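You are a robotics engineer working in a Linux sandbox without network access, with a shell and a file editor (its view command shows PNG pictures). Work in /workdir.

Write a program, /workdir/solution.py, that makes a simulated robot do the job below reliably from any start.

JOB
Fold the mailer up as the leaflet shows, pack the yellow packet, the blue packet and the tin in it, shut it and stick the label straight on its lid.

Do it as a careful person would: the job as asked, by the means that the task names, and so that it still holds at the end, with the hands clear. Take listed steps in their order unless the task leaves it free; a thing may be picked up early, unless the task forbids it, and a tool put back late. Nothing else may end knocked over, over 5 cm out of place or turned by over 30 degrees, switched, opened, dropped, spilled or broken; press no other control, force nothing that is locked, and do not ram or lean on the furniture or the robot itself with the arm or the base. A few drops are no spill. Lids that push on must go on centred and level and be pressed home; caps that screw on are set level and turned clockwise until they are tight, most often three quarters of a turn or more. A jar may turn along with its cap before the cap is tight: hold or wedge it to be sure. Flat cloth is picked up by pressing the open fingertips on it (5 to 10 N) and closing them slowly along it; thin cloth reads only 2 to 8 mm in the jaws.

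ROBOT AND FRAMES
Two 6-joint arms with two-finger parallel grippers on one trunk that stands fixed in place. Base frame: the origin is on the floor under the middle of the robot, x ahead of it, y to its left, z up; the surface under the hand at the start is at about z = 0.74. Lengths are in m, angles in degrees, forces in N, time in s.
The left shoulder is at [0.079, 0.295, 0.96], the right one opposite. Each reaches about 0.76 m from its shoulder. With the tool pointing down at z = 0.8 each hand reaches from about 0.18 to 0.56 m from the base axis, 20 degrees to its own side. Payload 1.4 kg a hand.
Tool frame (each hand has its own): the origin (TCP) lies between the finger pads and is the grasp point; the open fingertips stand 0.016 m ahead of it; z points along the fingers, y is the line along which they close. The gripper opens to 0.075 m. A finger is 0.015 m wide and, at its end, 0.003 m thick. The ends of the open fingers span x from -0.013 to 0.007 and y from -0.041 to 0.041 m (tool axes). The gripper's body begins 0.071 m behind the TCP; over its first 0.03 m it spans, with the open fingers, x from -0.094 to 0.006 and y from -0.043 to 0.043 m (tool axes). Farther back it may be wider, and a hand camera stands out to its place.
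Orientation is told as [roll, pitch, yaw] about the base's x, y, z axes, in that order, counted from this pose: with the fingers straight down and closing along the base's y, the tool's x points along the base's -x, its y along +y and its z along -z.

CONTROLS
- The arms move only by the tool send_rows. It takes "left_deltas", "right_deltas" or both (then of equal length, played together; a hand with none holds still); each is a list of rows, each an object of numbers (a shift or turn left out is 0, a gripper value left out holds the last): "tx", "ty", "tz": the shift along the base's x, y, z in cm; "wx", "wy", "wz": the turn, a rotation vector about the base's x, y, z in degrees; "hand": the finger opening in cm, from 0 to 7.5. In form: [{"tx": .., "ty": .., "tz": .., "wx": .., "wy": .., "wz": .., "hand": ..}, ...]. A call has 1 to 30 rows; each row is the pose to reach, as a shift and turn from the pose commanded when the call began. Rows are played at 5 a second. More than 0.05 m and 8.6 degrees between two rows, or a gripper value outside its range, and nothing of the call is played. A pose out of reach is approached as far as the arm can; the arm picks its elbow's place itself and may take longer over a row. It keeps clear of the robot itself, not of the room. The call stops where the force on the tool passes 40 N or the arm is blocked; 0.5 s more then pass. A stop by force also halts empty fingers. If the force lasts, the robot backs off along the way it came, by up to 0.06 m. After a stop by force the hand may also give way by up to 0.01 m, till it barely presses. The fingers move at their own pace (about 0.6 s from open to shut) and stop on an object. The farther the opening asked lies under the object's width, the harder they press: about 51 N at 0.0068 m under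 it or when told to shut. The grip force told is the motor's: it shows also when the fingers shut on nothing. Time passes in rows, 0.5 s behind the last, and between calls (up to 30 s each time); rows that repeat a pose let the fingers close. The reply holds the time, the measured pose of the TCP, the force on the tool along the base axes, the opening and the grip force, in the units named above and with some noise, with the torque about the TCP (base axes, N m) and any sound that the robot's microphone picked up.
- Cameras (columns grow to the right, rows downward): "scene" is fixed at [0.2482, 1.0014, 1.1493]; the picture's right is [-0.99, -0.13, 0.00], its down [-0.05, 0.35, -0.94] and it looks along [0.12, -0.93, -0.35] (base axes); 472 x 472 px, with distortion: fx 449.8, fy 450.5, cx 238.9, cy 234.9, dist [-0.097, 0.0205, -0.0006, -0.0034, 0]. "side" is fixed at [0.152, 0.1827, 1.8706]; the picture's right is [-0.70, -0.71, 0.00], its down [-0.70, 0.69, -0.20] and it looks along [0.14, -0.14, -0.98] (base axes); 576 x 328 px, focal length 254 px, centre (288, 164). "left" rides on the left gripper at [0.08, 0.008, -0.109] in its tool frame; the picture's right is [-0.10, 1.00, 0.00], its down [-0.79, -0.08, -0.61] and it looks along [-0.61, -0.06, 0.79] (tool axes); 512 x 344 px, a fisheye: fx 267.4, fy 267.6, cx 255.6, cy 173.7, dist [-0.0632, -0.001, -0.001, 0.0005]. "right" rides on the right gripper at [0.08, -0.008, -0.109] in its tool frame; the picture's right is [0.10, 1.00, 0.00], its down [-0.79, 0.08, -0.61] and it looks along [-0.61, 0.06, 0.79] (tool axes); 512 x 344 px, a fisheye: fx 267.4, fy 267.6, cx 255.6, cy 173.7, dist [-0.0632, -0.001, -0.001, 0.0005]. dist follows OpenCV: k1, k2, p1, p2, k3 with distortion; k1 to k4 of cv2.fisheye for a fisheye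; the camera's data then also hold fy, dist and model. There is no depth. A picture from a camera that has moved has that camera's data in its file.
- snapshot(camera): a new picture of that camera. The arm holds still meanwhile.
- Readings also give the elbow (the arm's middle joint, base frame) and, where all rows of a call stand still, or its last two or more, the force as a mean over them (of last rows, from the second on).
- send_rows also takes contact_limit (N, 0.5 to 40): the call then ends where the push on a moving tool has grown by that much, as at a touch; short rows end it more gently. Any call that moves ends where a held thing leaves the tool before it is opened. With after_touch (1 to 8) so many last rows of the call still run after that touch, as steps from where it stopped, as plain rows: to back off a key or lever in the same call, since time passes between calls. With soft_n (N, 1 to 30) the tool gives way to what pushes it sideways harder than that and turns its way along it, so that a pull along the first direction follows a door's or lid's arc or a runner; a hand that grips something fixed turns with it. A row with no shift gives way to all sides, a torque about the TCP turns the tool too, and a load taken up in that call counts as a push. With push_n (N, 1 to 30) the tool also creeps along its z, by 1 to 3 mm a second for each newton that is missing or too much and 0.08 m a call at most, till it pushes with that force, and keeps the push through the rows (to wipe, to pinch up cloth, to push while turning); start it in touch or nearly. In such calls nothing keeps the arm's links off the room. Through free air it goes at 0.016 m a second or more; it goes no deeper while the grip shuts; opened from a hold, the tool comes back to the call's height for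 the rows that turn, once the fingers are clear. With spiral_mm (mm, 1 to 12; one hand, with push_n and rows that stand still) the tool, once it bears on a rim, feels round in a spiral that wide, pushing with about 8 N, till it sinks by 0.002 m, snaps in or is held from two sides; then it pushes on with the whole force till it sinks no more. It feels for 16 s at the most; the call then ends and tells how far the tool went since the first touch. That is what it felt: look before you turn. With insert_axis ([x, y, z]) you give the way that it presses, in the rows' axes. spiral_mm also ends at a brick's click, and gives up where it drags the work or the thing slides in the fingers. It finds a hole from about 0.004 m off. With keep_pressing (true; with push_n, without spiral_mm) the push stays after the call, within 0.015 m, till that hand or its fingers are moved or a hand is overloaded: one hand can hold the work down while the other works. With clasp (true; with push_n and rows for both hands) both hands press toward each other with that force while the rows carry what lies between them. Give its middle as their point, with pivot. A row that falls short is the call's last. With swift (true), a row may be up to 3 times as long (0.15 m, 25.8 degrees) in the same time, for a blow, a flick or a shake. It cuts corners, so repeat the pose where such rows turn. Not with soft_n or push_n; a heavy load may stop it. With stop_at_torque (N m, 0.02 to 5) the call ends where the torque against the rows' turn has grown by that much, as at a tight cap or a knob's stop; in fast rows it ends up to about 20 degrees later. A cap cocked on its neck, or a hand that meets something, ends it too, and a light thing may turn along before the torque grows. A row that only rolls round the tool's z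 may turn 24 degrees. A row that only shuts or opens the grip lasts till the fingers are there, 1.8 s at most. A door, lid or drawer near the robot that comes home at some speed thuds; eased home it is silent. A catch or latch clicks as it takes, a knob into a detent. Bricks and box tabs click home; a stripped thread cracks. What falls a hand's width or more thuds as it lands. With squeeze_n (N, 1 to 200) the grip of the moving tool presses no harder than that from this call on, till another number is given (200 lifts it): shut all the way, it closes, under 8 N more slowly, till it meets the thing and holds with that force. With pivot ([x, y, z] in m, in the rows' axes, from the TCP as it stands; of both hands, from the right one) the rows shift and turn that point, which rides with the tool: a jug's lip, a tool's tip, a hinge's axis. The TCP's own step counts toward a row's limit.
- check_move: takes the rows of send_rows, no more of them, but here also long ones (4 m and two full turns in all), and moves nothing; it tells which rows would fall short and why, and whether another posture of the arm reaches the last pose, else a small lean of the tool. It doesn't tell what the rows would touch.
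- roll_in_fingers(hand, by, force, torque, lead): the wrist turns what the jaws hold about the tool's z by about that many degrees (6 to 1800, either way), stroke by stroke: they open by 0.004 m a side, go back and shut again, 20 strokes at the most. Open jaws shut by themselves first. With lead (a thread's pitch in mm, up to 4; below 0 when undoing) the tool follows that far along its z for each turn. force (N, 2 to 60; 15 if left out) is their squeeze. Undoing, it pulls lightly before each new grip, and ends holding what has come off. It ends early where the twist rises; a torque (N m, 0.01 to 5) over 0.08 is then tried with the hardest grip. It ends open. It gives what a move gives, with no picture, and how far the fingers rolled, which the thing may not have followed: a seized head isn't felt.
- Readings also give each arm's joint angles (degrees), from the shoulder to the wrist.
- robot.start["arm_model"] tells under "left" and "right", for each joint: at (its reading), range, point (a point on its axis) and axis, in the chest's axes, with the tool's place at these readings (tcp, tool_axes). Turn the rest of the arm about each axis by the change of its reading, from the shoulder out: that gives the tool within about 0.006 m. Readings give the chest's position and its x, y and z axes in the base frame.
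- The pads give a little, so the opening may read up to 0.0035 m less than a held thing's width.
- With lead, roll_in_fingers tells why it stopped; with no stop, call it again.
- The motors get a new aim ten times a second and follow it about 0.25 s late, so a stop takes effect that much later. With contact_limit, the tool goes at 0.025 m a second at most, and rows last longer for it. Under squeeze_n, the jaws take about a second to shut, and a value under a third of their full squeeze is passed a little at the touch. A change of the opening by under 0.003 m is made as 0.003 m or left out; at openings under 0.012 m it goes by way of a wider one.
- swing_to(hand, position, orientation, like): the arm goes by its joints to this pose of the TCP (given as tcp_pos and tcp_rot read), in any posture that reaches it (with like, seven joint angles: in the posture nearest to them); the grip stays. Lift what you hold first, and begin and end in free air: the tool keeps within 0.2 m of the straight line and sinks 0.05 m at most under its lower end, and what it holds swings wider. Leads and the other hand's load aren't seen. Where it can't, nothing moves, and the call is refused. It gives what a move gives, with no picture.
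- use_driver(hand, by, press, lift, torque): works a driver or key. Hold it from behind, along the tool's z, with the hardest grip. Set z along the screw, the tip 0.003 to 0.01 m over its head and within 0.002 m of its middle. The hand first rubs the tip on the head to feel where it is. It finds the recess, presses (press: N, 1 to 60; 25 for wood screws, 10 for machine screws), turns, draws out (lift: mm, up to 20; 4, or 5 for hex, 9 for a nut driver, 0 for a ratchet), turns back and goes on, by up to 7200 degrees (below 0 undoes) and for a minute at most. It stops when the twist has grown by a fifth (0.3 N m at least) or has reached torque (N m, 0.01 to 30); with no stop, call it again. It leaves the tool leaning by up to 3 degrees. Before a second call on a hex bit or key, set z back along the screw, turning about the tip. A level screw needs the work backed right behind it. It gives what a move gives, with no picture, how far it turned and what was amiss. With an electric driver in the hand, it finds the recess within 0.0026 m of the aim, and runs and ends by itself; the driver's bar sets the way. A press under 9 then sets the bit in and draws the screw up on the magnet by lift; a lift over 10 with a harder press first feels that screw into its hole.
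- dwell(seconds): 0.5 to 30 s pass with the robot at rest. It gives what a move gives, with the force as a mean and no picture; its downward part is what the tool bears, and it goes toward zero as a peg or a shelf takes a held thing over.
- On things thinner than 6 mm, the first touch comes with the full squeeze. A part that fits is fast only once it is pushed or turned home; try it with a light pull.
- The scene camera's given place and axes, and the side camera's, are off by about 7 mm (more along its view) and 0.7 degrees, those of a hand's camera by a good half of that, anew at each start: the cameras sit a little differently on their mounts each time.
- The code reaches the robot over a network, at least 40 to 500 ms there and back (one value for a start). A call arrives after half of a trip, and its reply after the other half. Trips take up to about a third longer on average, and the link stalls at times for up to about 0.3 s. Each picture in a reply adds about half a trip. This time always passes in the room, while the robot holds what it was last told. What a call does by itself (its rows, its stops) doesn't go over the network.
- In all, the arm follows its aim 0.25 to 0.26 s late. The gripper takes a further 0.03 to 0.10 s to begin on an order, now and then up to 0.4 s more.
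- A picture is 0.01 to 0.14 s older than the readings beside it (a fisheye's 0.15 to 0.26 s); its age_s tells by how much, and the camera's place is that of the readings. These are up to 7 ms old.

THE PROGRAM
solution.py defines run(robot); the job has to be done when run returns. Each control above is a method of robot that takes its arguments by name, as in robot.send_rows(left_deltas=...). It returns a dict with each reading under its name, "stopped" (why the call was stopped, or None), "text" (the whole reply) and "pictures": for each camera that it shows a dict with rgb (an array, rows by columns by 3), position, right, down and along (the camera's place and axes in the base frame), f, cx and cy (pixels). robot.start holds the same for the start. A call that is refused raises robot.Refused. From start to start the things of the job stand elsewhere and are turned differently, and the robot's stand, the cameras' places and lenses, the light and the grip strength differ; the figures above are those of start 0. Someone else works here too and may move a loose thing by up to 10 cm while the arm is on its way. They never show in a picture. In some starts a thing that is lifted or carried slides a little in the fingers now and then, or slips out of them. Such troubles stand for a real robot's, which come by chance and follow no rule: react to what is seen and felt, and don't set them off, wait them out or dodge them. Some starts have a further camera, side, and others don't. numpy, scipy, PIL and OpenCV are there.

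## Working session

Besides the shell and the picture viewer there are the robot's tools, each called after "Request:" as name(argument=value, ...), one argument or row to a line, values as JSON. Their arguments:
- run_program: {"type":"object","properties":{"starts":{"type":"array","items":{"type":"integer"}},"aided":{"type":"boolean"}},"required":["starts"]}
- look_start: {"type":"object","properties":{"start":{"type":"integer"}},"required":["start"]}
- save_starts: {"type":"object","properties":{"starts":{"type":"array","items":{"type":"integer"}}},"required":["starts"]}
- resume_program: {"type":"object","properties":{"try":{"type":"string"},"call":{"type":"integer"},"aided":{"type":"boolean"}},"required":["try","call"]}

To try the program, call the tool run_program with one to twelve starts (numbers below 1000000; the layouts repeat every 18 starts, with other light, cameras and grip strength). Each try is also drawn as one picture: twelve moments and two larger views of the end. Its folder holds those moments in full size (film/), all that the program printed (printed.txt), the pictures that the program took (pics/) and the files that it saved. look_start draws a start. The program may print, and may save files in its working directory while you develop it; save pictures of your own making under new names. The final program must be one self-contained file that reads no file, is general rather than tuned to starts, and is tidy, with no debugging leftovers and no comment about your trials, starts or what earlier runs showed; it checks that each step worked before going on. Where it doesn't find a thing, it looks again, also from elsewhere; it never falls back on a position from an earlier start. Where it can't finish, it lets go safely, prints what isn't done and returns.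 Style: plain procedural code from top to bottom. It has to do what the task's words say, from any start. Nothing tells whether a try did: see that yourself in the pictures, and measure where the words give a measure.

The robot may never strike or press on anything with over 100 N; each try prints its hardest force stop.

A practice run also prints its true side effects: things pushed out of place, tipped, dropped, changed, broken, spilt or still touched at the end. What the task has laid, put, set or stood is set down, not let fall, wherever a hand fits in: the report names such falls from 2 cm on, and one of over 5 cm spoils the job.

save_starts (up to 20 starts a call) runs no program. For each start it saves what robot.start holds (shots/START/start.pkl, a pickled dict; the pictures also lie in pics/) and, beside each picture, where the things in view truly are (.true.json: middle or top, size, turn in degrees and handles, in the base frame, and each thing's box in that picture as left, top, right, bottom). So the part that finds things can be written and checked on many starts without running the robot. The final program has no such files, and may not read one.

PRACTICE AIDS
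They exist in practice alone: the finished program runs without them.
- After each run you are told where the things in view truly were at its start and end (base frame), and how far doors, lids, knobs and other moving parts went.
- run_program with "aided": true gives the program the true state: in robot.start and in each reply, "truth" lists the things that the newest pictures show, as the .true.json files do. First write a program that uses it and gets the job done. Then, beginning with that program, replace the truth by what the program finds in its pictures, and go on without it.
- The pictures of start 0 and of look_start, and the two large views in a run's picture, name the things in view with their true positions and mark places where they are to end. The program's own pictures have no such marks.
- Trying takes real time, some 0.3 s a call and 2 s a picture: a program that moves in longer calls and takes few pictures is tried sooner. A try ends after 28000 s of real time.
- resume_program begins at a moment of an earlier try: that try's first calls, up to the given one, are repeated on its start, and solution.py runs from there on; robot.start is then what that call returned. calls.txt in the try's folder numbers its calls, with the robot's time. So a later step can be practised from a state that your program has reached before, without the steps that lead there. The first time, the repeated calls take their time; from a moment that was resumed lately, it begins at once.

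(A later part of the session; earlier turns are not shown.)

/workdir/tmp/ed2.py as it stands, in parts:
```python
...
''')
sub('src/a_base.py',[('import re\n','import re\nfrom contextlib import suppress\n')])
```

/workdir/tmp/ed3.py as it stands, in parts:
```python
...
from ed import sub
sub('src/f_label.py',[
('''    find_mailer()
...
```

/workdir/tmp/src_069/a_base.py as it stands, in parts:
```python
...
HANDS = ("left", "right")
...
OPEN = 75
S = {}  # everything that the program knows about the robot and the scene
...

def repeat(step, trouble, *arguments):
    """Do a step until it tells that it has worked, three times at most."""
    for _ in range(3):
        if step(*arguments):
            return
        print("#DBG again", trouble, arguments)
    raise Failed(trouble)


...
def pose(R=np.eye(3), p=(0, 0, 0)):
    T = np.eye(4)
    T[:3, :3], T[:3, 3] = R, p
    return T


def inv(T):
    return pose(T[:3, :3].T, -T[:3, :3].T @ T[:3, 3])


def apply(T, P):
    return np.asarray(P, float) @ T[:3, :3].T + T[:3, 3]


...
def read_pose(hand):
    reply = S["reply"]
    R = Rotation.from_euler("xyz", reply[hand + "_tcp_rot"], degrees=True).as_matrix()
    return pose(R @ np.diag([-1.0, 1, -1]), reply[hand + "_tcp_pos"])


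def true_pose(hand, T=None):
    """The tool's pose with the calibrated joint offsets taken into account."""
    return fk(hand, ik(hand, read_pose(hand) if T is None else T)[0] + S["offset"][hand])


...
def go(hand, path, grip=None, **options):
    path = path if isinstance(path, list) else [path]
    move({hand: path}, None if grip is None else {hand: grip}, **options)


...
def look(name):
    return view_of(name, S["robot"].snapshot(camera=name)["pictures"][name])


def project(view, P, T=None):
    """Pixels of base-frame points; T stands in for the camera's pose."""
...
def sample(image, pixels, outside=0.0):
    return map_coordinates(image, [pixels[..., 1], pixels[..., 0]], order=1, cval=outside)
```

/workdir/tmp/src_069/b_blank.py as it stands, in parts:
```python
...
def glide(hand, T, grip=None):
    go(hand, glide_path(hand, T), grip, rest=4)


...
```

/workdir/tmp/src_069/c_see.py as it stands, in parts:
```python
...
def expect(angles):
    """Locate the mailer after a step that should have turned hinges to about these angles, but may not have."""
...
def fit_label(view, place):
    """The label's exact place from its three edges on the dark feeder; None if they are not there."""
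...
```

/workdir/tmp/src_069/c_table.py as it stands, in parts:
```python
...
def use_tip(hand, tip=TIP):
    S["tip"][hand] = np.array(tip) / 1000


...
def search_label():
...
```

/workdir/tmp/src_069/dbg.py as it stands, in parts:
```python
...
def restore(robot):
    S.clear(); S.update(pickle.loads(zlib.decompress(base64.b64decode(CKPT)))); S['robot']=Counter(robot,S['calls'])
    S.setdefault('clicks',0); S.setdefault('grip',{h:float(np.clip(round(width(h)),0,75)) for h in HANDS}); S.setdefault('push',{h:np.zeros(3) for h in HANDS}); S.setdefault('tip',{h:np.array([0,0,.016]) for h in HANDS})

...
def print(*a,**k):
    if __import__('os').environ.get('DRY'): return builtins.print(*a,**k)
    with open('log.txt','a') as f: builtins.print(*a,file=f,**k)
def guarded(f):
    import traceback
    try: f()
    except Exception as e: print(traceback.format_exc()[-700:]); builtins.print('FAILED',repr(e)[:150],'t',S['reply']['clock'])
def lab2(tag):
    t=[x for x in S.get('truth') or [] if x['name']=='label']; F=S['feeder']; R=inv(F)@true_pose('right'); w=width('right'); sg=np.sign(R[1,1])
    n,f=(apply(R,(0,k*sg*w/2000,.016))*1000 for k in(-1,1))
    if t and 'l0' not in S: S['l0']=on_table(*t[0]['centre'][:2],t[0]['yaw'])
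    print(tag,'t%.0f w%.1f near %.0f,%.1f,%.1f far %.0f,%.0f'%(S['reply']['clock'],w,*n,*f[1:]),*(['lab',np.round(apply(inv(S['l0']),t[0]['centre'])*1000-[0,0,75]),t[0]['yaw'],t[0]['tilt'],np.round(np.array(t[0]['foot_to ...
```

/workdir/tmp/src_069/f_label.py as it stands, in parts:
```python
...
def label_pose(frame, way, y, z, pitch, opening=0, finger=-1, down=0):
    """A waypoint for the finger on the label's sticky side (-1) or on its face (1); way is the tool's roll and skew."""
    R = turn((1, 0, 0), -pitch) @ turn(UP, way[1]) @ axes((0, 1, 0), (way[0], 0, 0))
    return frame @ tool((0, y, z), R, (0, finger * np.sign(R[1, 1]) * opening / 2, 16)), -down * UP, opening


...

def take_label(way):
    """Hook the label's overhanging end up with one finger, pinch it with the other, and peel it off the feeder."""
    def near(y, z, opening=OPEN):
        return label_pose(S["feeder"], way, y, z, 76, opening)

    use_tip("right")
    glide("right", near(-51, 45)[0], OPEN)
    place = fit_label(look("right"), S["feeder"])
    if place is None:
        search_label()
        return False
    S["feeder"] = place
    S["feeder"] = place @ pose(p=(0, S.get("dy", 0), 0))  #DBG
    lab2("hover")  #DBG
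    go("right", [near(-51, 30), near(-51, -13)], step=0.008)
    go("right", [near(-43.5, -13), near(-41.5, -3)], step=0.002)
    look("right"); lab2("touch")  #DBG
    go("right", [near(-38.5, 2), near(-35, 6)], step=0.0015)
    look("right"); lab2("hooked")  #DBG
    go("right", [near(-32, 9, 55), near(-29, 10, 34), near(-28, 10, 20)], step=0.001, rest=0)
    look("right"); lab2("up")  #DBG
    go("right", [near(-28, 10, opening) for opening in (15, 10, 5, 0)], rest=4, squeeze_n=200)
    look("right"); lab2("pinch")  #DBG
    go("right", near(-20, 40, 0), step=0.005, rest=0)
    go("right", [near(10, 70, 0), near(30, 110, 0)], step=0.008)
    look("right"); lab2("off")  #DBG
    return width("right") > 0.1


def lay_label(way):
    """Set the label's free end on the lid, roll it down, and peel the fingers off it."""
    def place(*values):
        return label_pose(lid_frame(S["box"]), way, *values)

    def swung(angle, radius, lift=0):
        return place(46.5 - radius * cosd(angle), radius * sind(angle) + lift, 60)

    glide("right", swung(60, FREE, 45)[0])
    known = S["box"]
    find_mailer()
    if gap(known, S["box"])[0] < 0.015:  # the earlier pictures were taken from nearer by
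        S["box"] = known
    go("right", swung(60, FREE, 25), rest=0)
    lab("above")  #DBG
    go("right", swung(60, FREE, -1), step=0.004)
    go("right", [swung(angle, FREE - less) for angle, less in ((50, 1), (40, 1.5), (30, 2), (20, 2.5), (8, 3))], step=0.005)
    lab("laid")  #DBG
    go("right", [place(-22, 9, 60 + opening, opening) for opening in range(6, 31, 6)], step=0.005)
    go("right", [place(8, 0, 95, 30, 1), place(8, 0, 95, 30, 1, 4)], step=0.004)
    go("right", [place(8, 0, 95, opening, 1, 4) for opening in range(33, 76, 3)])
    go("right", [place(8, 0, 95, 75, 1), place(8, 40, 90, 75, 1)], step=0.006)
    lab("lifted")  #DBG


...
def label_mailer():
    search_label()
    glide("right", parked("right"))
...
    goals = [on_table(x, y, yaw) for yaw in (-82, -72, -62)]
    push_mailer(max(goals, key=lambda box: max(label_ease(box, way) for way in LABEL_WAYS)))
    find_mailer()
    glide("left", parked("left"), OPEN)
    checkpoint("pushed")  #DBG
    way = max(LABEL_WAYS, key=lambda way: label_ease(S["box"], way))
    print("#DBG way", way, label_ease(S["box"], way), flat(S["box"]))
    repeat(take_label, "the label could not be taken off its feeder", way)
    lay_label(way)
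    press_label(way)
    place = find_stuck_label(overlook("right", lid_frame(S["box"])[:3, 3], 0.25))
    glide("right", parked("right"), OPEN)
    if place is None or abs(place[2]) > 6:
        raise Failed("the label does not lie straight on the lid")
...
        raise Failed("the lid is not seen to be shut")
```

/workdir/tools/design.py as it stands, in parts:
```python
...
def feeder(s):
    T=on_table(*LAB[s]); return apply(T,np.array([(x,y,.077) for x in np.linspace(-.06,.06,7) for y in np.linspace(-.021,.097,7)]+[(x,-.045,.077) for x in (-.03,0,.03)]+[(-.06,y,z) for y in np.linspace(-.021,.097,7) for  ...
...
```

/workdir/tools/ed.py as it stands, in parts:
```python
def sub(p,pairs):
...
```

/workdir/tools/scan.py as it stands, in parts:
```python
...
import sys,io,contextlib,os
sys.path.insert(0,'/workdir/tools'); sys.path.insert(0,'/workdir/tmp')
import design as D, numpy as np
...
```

View /workdir/tmp/a.png

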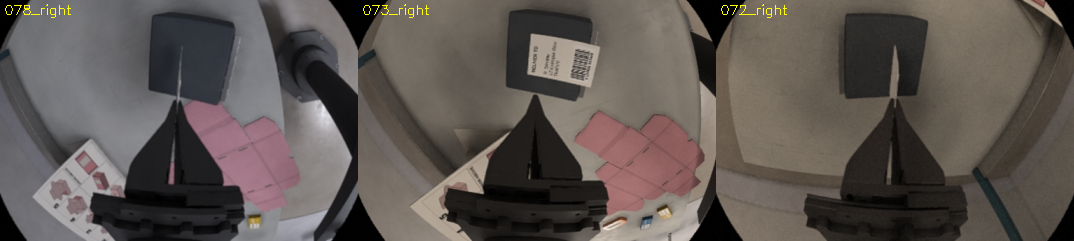

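```bash
cd /workdir
cat > tmp/ed4.py <<'E'
import sys; sys.path.insert(0,'/workdir/tools')
from ed import sub
sub('src/f_label.py',[
(('def take_label','def lay_label'),'''def draw_label_out(way, slid):
    """With a fingertip on its face, draw a label that has slid back so many mm out over the feeder's edge again."""
    def on_top(y, z, down=0):
        return label_pose(S["feeder"], way, y, z, 76, 0, 1, down)

    go("right", on_top(slid - 5, 45), rest=0)
    go("right", on_top(slid - 5, 10), step=0.012, rest=0)
    go("right", [on_top(slid - 5, 0), on_top(slid - 5, 0, 2.5), on_top(-7, 0, 2.5), on_top(-7, 0), on_top(-7, 10)], step=0.002, rest=0)
    go("right", on_top(-7, 45))


def take_label(way):
    """Hook the label's overhanging end up with one finger, pinch it with the other, and peel it off the feeder."""
    def near(y, z, opening=OPEN):
        return label_pose(place, way, y, z, 76, opening)

    use_tip("right")
    place = S["feeder"]
    glide("right", near(-51, 45)[0], OPEN)
    view = look("right")
    fits = [fit_label(view, place @ pose(p=(0, y, 0))) for y in (0, 0.015, 0.03)]
    place = next((fit for fit in fits if fit is not None), None)
    lab2("hover")  #DBG
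    if place is None:
        search_label()
        return False
    slid = apply(inv(S["feeder"]), place[:3, 3])[1] * 1000
    if slid > 7:
        draw_label_out(way, slid)
        return False
    go("right", [near(-51, 30), near(-51, -13)], step=0.008)
    go("right", [near(-41, -13), near(-39, -3)], step=0.002)
    go("right", [near(-36, 2), near(-32.5, 6)], step=0.0015)
    look("right"); lab2("hooked")  #DBG
    go("right", [near(-29.5, 9, 55), near(-27, 10, 34), near(-26, 10, 20)], step=0.001, rest=0)
    go("right", [near(-26, 10, opening) for opening in (15, 10, 5, 0)], rest=4, squeeze_n=200)
    go("right", near(-18, 40, 0), step=0.005, rest=0)
    go("right", [near(10, 70, 0), near(30, 110, 0)], step=0.008, rest=4)
    view = look("right")
    lab2("off")  #DBG
    spots = apply(place, np.array(list(product((-24, -18, -12, 12, 18, 24), (25, 30, 35, 40), [0]))) / 1000)
    print("#DBG spots", np.median(sample(view["light"], project(view, spots))) / np.percentile(view["light"], 70))
    return np.median(sample(view["light"], project(view, spots))) < 0.8 * np.percentile(view["light"], 70)


'''),
('''    repeat(take_label, "the label could not be taken off its feeder", way)''','''    repeat(take_label, "the label could not be taken off its feeder", way, times=6)'''),
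])
sub('src/a_base.py',[('''def repeat(step, trouble, *arguments):
    """Do a step until it tells that it has worked, three times at most."""
    for _ in range(3):''','''def repeat(step, trouble, *arguments, times=3):
    """Do a step until it tells that it has worked."""
    for _ in range(times):''')])
E
python3 tmp/ed4.py; tail -2 runs/069_start124/calls.txt; cat > exp.py <<'E'
def run(robot):
    restore(robot); S['reply']=robot.start; S['grip']['right']=0
    for h in HANDS: S['sent'][h]=read_pose(h); S['aim'][h]=true_pose(h)
    guarded(lambda:repeat(take_label,'x',(1,0),times=6))
E
python3 tools/build.py runs/069_start124/ck_seen.pkl
```

```text
56 136.6 s send_rows
57 136.7 s snapshot
resume at call 43
```

Request:
resume_program(
  try="069_start124",
  call=57,
  aided=true,
)

```text
start 124: the program ran to its end; ended at 209 s after 36 calls; force stops 0; side effects: none; picture: runs/070_start124/film.png
truly, at the start (base frame, m): mailer middle [0.341, 0.116, 0.741], turned -55.0 degrees; packet middle [0.309, 0.427, 0.748], turned 106.0 degrees; mailer inside top [0.345, 0.118, 0.743], turned -55.0 degrees; packet middle [0.395, 0.484, 0.748], turned -99.0 degrees; tin middle [0.527, 0.416, 0.748], turned 35.0 degrees; label middle [0.425, -0.234, 0.815], turned -127.0 degrees; mailer front wall middle [0.267, 0.065, 0.741], turned to -0.0 degrees (shut 90.0, open 0.0); mailer right front ear middle [0.331, -0.027, 0.741], turned to -0.0 degrees (shut 90.0, open 0.0); mailer left front ear middle [0.205, 0.157, 0.741], turned to -0.0 degrees (shut 90.0, open 0.0); mailer right outer wall middle [0.414, 0.011, 0.741], turned to -0.0 degrees (shut 90.0, open 0.0); mailer right wall top middle [0.436, -0.022, 0.741], turned to 0.0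 degrees (shut 90.0, open 0.0); mailer left outer wall middle [0.269, 0.221, 0.741], turned to -0.0 degrees (shut 90.0, open 0.0); mailer back wall middle [0.416, 0.167, 0.741], turned to -0.0 degrees (shut 90.0, open 0.0); mailer right back ear middle [0.478, 0.075, 0.741], turned to 0.0 degrees (shut 90.0, open 0.0); mailer right inner wall middle [0.459, -0.054, 0.741], turned to 0.0 degrees (shut 90.0, open 0.0); mailer left wall top middle [0.246, 0.254, 0.741], turned to 0.0 degrees (shut 90.0, open 0.0)
truly, at the end (base frame, m): mailer middle [0.341, 0.116, 0.741], turned -55.0 degrees; packet middle [0.309, 0.427, 0.748], turned 106.0 degrees; mailer inside top [0.345, 0.118, 0.743], turned -55.0 degrees; packet middle [0.395, 0.484, 0.748], turned -99.0 degrees; tin middle [0.527, 0.416, 0.748], turned 35.0 degrees; label middle [0.439, -0.245, 0.815], turned -127.0 degrees; label feeder middle [0.455, -0.257, 0.777], turned -127.0 degrees; mailer right inner wall middle [0.459, -0.054, 0.741], turned to 0.0 degrees (shut 90.0, open 0.0); mailer right wall top middle [0.436, -0.022, 0.741], turned to 0.0 degrees (shut 90.0, open 0.0); mailer right front ear middle [0.331, -0.027, 0.741], turned to -0.0 degrees (shut 90.0, open 0.0); mailer right outer wall middle [0.414, 0.011, 0.741], turned to -0.0 degrees (shut 90.0, open 0.0); mailer left inner wall middle [0.224, 0.286, 0.741], turned to 0.0 degrees (shut 90.0, open 0.0); mailer left wall top middle [0.246, 0.254, 0.741], turned to 0.0 degrees (shut 90.0, open 0.0); mailer left back ear middle [0.351, 0.258, 0.741], turned to 0.0 degrees (shut 90.0, open 0.0); mailer left lid wing middle [0.428, 0.305, 0.741], turned to 0.0 degrees (shut 90.0, open 0.0); mailer left outer wall middle [0.269, 0.221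, 0.741], turned to -0.0 degrees (shut 90.0, open 0.0)
truly, parts that move: mailer front wall turns from 90 (shut) to 0 (open) degrees: -0 at the start, -0 to -0 on the way, -0 at the end; mailer right front ear turns from 90 (shut) to 0 (open) degrees: -0 at the start, -0 to -0 on the way, -0 at the end; mailer left front ear turns from 90 (shut) to 0 (open) degrees: -0 at the start, -0 to -0 on the way, -0 at the end; mailer right outer wall turns from 90 (shut) to 0 (open) degrees: -0 at the start, -0 to -0 on the way, -0 at the end; mailer right wall top turns from 90 (shut) to 0 (open) degrees: 0 at the start, 0 to 0 on the way, 0 at the end; mailer left outer wall turns from 90 (shut) to 0 (open) degrees: -0 at the start, -0 to -0 on the way, -0 at the end; mailer back wall turns from 90 (shut) to 0 (open) degrees: -0 at the start, -0 to -0 on the way, -0 at the end; mailer right back ear turns from 90 (shut) to 0 (open) degrees: 0 at the start, 0 to 0 on the way, 0 at the end
FAILED Failed('x') t 209.4
```

```bash
cd /workdir; wc -l src/*.py; ls runs | tail -20
```

```text
   404 src/a_base.py
   207 src/b_blank.py
    43 src/c_model.py
   284 src/c_see.py
   322 src/c_table.py
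   420 src/d_fold.py
   113 src/dbg.py
   237 src/e_lid.py
   143 src/f_label.py
    35 src/g_run.py
  2208 total
065_start114
066_start114
067_start122
067_start123
067_start124
067_start125
067_start126
067_start127
067_start128
067_start129
067_start130
067_start131
068_start122
069_start10
069_start122
069_start124
069_start126
069_start130
069_start5
070_start124
```

```bash
cd /workdir; cat src/f_label.py; cat src/g_run.py; cat tmp/exp_full.py; cat tools/build.py
```

```text
# ---------------------------------------------------------------- the label

FREE = 72  # mm of the label that stick out of the jaws


def label_pose(frame, way, y, z, pitch, opening=0, finger=-1, down=0):
    """A waypoint for the finger on the label's sticky side (-1) or on its face (1); way is the tool's roll and skew."""
    R = turn((1, 0, 0), -pitch) @ turn(UP, way[1]) @ axes((0, 1, 0), (way[0], 0, 0))
    return frame @ tool((0, y, z), R, (0, finger * np.sign(R[1, 1]) * opening / 2, 16)), -down * UP, opening


def lid_frame(box):
    return box @ pose(p=(0.012, 0, 0.075))


def label_ease(box, way):
    """How well within reach the label can be taken and laid this way."""
    taking = [label_pose(S["feeder"], way, y, z, 76, opening)[0] for y, z, opening in ((-51, 45, OPEN), (-51, -13, OPEN), (-28, 10, 0), (30, 110, 0))]
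    laying = [label_pose(lid_frame(box), way, *values)[0] for values in ((10, 77, 60), (-22, 9, 60), (-22, 9, 90, 30), (8, 0, 95, 75, 1), (8, 40, 90, 75, 1))]
    stand = min((from_block(centres, (0, 0, 0.865), (0.145, 0.45, 0.03)) - radii).min() for centres, radii in (balls("right", T) for T in taking))
    return min(20, stand * 1000 - 12, *(spare("right", T) for T in taking + laying)) - 0.2 * abs(way[1])


LABEL_WAYS = [(roll, skew) for roll in (1, -1) for skew in range(-20, 21, 5)]


def push_mailer(goal):
    """Push the shut mailer to the right with the open left fingers."""
    R, start = lean(0, 45), S["box"]
    use_tip("left")
    glide("left", at((-165, 0, 150), lean(0, 40)), 70)
    go("left", at((-120, 0, 25), R), rest=0)
    go("left", [between(start, goal, s) @ tool((-90, 0, 25), R) for s in np.linspace(0, 1, 6)], step=0.012)
    S["box"] = goal
    go("left", [at((-120, 0, 40), R), at((-165, 0, 150), lean(0, 40))])


def draw_label_out(way, slid):
    """With a fingertip on its face, draw a label that has slid back so many mm out over the feeder's edge again."""
    def on_top(y, z, down=0):
        return label_pose(S["feeder"], way, y, z, 76, 0, 1, down)

    go("right", on_top(slid - 5, 45), rest=0)
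    go("right", on_top(slid - 5, 10), step=0.012, rest=0)
    go("right", [on_top(slid - 5, 0), on_top(slid - 5, 0, 2.5), on_top(-7, 0, 2.5), on_top(-7, 0), on_top(-7, 10)], step=0.002, rest=0)
    go("right", on_top(-7, 45))


def take_label(way):
    """Hook the label's overhanging end up with one finger, pinch it with the other, and peel it off the feeder."""
    def near(y, z, opening=OPEN):
        return label_pose(place, way, y, z, 76, opening)

    use_tip("right")
    place = S["feeder"]
    glide("right", near(-51, 45)[0], OPEN)
    view = look("right")
    fits = [fit_label(view, place @ pose(p=(0, y, 0))) for y in (0, 0.015, 0.03)]
    place = next((fit for fit in fits if fit is not None), None)
    lab2("hover")  #DBG
    if place is None:
        search_label()
        return False
    slid = apply(inv(S["feeder"]), place[:3, 3])[1] * 1000
    if slid > 7:
        draw_label_out(way, slid)
        return False
    go("right", [near(-51, 30), near(-51, -13)], step=0.008)
    go("right", [near(-41, -13), near(-39, -3)], step=0.002)
    go("right", [near(-36, 2), near(-32.5, 6)], step=0.0015)
    look("right"); lab2("hooked")  #DBG
    go("right", [near(-29.5, 9, 55), near(-27, 10, 34), near(-26, 10, 20)], step=0.001, rest=0)
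    go("right", [near(-26, 10, opening) for opening in (15, 10, 5, 0)], rest=4, squeeze_n=200)
    go("right", near(-18, 40, 0), step=0.005, rest=0)
    go("right", [near(10, 70, 0), near(30, 110, 0)], step=0.008, rest=4)
    view = look("right")
    lab2("off")  #DBG
    spots = apply(place, np.array(list(product((-24, -18, -12, 12, 18, 24), (25, 30, 35, 40), [0]))) / 1000)
    print("#DBG spots", np.median(sample(view["light"], project(view, spots))) / np.percentile(view["light"], 70))
    return np.median(sample(view["light"], project(view, spots))) < 0.8 * np.percentile(view["light"], 70)


def lay_label(way):
    """Set the label's free end on the lid, roll it down, and peel the fingers off it."""
    def place(*values):
        return label_pose(lid_frame(S["box"]), way, *values)

    def swung(angle, radius, lift=0):
        return place(46.5 - radius * cosd(angle), radius * sind(angle) + lift, 60)

    glide("right", swung(60, FREE, 45)[0])
    known = S["box"]
    find_mailer()
    if gap(known, S["box"])[0] < 0.015:  # the earlier pictures were taken from nearer by
        S["box"] = known
    go("right", swung(60, FREE, 25), rest=0)
    lab("above")  #DBG
    go("right", swung(60, FREE, -1), step=0.004)
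    go("right", [swung(angle, FREE - less) for angle, less in ((50, 1), (40, 1.5), (30, 2), (20, 2.5), (8, 3))], step=0.005)
    lab("laid")  #DBG
    go("right", [place(-22, 9, 60 + opening, opening) for opening in range(6, 31, 6)], step=0.005)
    go("right", [place(8, 0, 95, 30, 1), place(8, 0, 95, 30, 1, 4)], step=0.004)
    go("right", [place(8, 0, 95, opening, 1, 4) for opening in range(33, 76, 3)])
    go("right", [place(8, 0, 95, 75, 1), place(8, 40, 90, 75, 1)], step=0.006)
    lab("lifted")  #DBG


def press_label(way):
    """Press the label down all along its length."""
    def place(y, z, down=0):
        return label_pose(lid_frame(S["box"]), way, y, z, pitch, 0, 1, down)

    pitch = max((90, 80, 70, 60), key=lambda pitch: min(10, *(spare("right", label_pose(lid_frame(S["box"]), way, y, 0, pitch)[0]) for y in (-40, 40))))
    go("right", place(0, 30), rest=0)
    for y in (0, 10, 20, 30, 40, -10, -20, -30, -40):
        go("right", place(y, 9), rest=0)
        go("right", [place(y, 0), place(y, 0, 5), place(y, 0, 5), place(y, 0), place(y, 9)], step=0.004, rest=0)
    go("right", label_pose(lid_frame(S["box"]), way, 0, 50, 70)[0])
    lab("pressed")  #DBG


def label_mailer():
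    search_label()
    glide("right", parked("right"))
    x, y = S["box"][0, 3] + 0.02, max(S["feeder"][1, 3] + 0.21, -0.06)
    goals = [on_table(x, y, yaw) for yaw in (-82, -72, -62)]
    push_mailer(max(goals, key=lambda box: max(label_ease(box, way) for way in LABEL_WAYS)))
    find_mailer()
    glide("left", parked("left"), OPEN)
    checkpoint("pushed")  #DBG
    way = max(LABEL_WAYS, key=lambda way: label_ease(S["box"], way))
    print("#DBG way", way, label_ease(S["box"], way), flat(S["box"]))
    repeat(take_label, "the label could not be taken off its feeder", way, times=6)
    lay_label(way)
    press_label(way)
    place = find_stuck_label(overlook("right", lid_frame(S["box"])[:3, 3], 0.25))
    glide("right", parked("right"), OPEN)
    if place is None or abs(place[2]) > 6:
        raise Failed("the label does not lie straight on the lid")
    if not locate("lid") or S["angles"]["lid"] < 82:
        raise Failed("the lid is not seen to be shut")


# ---------------------------------------------------------------- the job

def withdraw(hand):
    """Set down a good that is held, let go, and take the hand up and out of the way."""
    S["aim"][hand] = true_pose(hand)
    if hand == "left" and holds_good() and S["grip"][hand] == 0:
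        for _ in range(60):
            go(hand, shifted(S["aim"][hand], -0.004 * UP))
            if true_pose(hand)[2, 3] > S["aim"][hand][2, 3] + 0.005:
                break
    go(hand, S["aim"][hand], min(width(hand) + 20, OPEN))
    draw_back(hand, 80)
    glide(hand, shifted(parked(hand), UP * 0.05))


STEPS = (("finding the blank", calibrate), ("finding the goods and the label", set_out), ("making room", clear_goods),
         ("turning the blank", turn_blank), ("the front and back walls", fold_long_walls), ("turning the mailer", face_robot),
         ("the side walls", fold_sides), ("packing", pack), ("the lid's flaps", fold_flaps), ("shutting", shut), ("the label", label_mailer))


def run(robot):
    start_up(robot)
    for i, (_, step) in enumerate(STEPS):
        try:
            step()
            checkpoint(step.__name__)  #DBG
        except (Failed, robot.Refused) as trouble:
            print(f"Stopped because {trouble}. Not done: {', '.join(name for name, _ in STEPS[i:])}.")
            for hand in HANDS:
                with suppress(Failed, robot.Refused):
                    withdraw(hand)
            return
    print("The mailer is folded, packed, shut and labelled.")
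def stages():
    for _,f in STEPS[4:]: f()
_run,_start_up=run,start_up
def start_up(robot):
    _start_up(robot); S['truth']=robot.start.get('truth'); S['t0']=tbox()
def run(robot):
    guarded(lambda:_run(Counter(robot)))
    builtins.print([l for l in open('log.txt').read().splitlines() if l.startswith(('Stopped','The mailer'))],'t',S['reply']['clock'])
#!/usr/bin/env python3
"""build.py [ckpt.pkl] : src/[a-z]_*.py + dbg + exp.py -> solution.py"""
import sys,glob,base64,zlib,pickle
s=''.join(open(f).read() for f in sorted(glob.glob('/workdir/src/?_*.py')))+open('/workdir/src/dbg.py').read()
if len(sys.argv)>1:
    b=open(sys.argv[1],'rb').read(); s+=f'\nCKPT={base64.b64encode(zlib.compress(b))!r}\n'; print('resume at call',pickle.loads(b)['calls'])
s+='\n'+open('/workdir/exp.py').read()
open('/workdir/solution.py','w').write(s); compile(s,'solution.py','exec')
```

```bash
cd /workdir; cat runs/070_start124/log.txt | cut -c1-220 | head -80; ls runs/070_start124 runs/070_start124/pics | head -60
```

```text
#DBG fit_label 0.9838709677419355 [-3.2777 18.8109 -2.0464]
#DBG fit_label 0.9838709677419355 [-3.2991 18.7907 -2.0664]
#DBG fit_label 0.9838709677419355 [-3.2852 18.7654 -2.0206]
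hover t139 w74.6 near 2,-50.9,42.3 far 22,60 lab [ 0.  0. -0.] -127.0 0 [0. 1.]
#DBG again x ((1, 0),)
#DBG fit_label 0.9838709677419355 [-2.8784 18.2472 -1.4816]
#DBG fit_label 0.9838709677419355 [-2.879  18.2463 -1.4798]
#DBG fit_label 0.9838709677419355 [-2.8967 18.2669 -1.5062]
hover t151 w75.0 near 1,-49.1,42.5 far 24,61 lab [ 0.  0. -0.] -127.0 0 [0. 1.]
#DBG again x ((1, 0),)
#DBG fit_label 1.0 [-2.8688 18.5977 -1.7446]
#DBG fit_label 1.0 [-2.9137 18.6438 -1.8129]
#DBG fit_label 1.0 [-2.8603 18.5882 -1.7211]
hover t163 w74.8 near 1,-49.3,44.6 far 23,63 lab [ 0.  0. -0.] -127.0 0 [0. 1.]
#DBG again x ((1, 0),)
#DBG fit_label 1.0 [-2.9148 18.5424 -1.7978]
#DBG fit_label 1.0 [-2.9065 18.5394 -1.7778]
#DBG fit_label 1.0 [-2.8991 18.5236 -1.7546]
hover t175 w74.8 near 2,-48.7,44.8 far 24,63 lab [ 0.  0. -0.] -127.0 0 [0. 1.]
#DBG again x ((1, 0),)
#DBG fit_label 1.0 [-3.0215 18.5237 -1.8896]
#DBG fit_label 1.0 [-3.004  18.5218 -1.88  ]
#DBG fit_label 1.0 [-3.0417 18.582  -1.964 ]
hover t187 w75.0 near 2,-49.9,44.6 far 23,63 lab [ 0.  0. -0.] -127.0 0 [0. 1.]
#DBG again x ((1, 0),)
#DBG fit_label 1.0 [-2.9371 18.5916 -1.6347]
#DBG fit_label 1.0 [-2.9213 18.5908 -1.6188]
#DBG fit_label 1.0 [-2.9155 18.588  -1.6213]
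hover t199 w74.8 near -0,-48.0,45.4 far 24,64 lab [ 0.  0. -0.] -127.0 0 [0. 1.]
#DBG again x ((1, 0),)
Traceback (most recent call last):
  File "solution.py", line 2202, in guarded
    try: f()
         ~^^
  File "solution.py", line 2215, in <lambda>
    guarded(lambda:repeat(take_label,'x',(1,0),times=6))
                   ~~~~~~^^^^^^^^^^^^^^^^^^^^^^^^^^^^^^
  File "solution.py", line 31, in repeat
    raise Failed(trouble)
<run_path>.Failed: x

runs/070_start124:
calls.txt
film
film.png
log.txt
pics
printed.txt
solution.py

runs/070_start124/pics:
075_right.json
075_right.png
077_right.json
077_right.png
084_right.json
084_right.png
091_right.json
091_right.png
098_right.json
098_right.png
105_right.json
105_right.png
112_right.json
112_right.png
```

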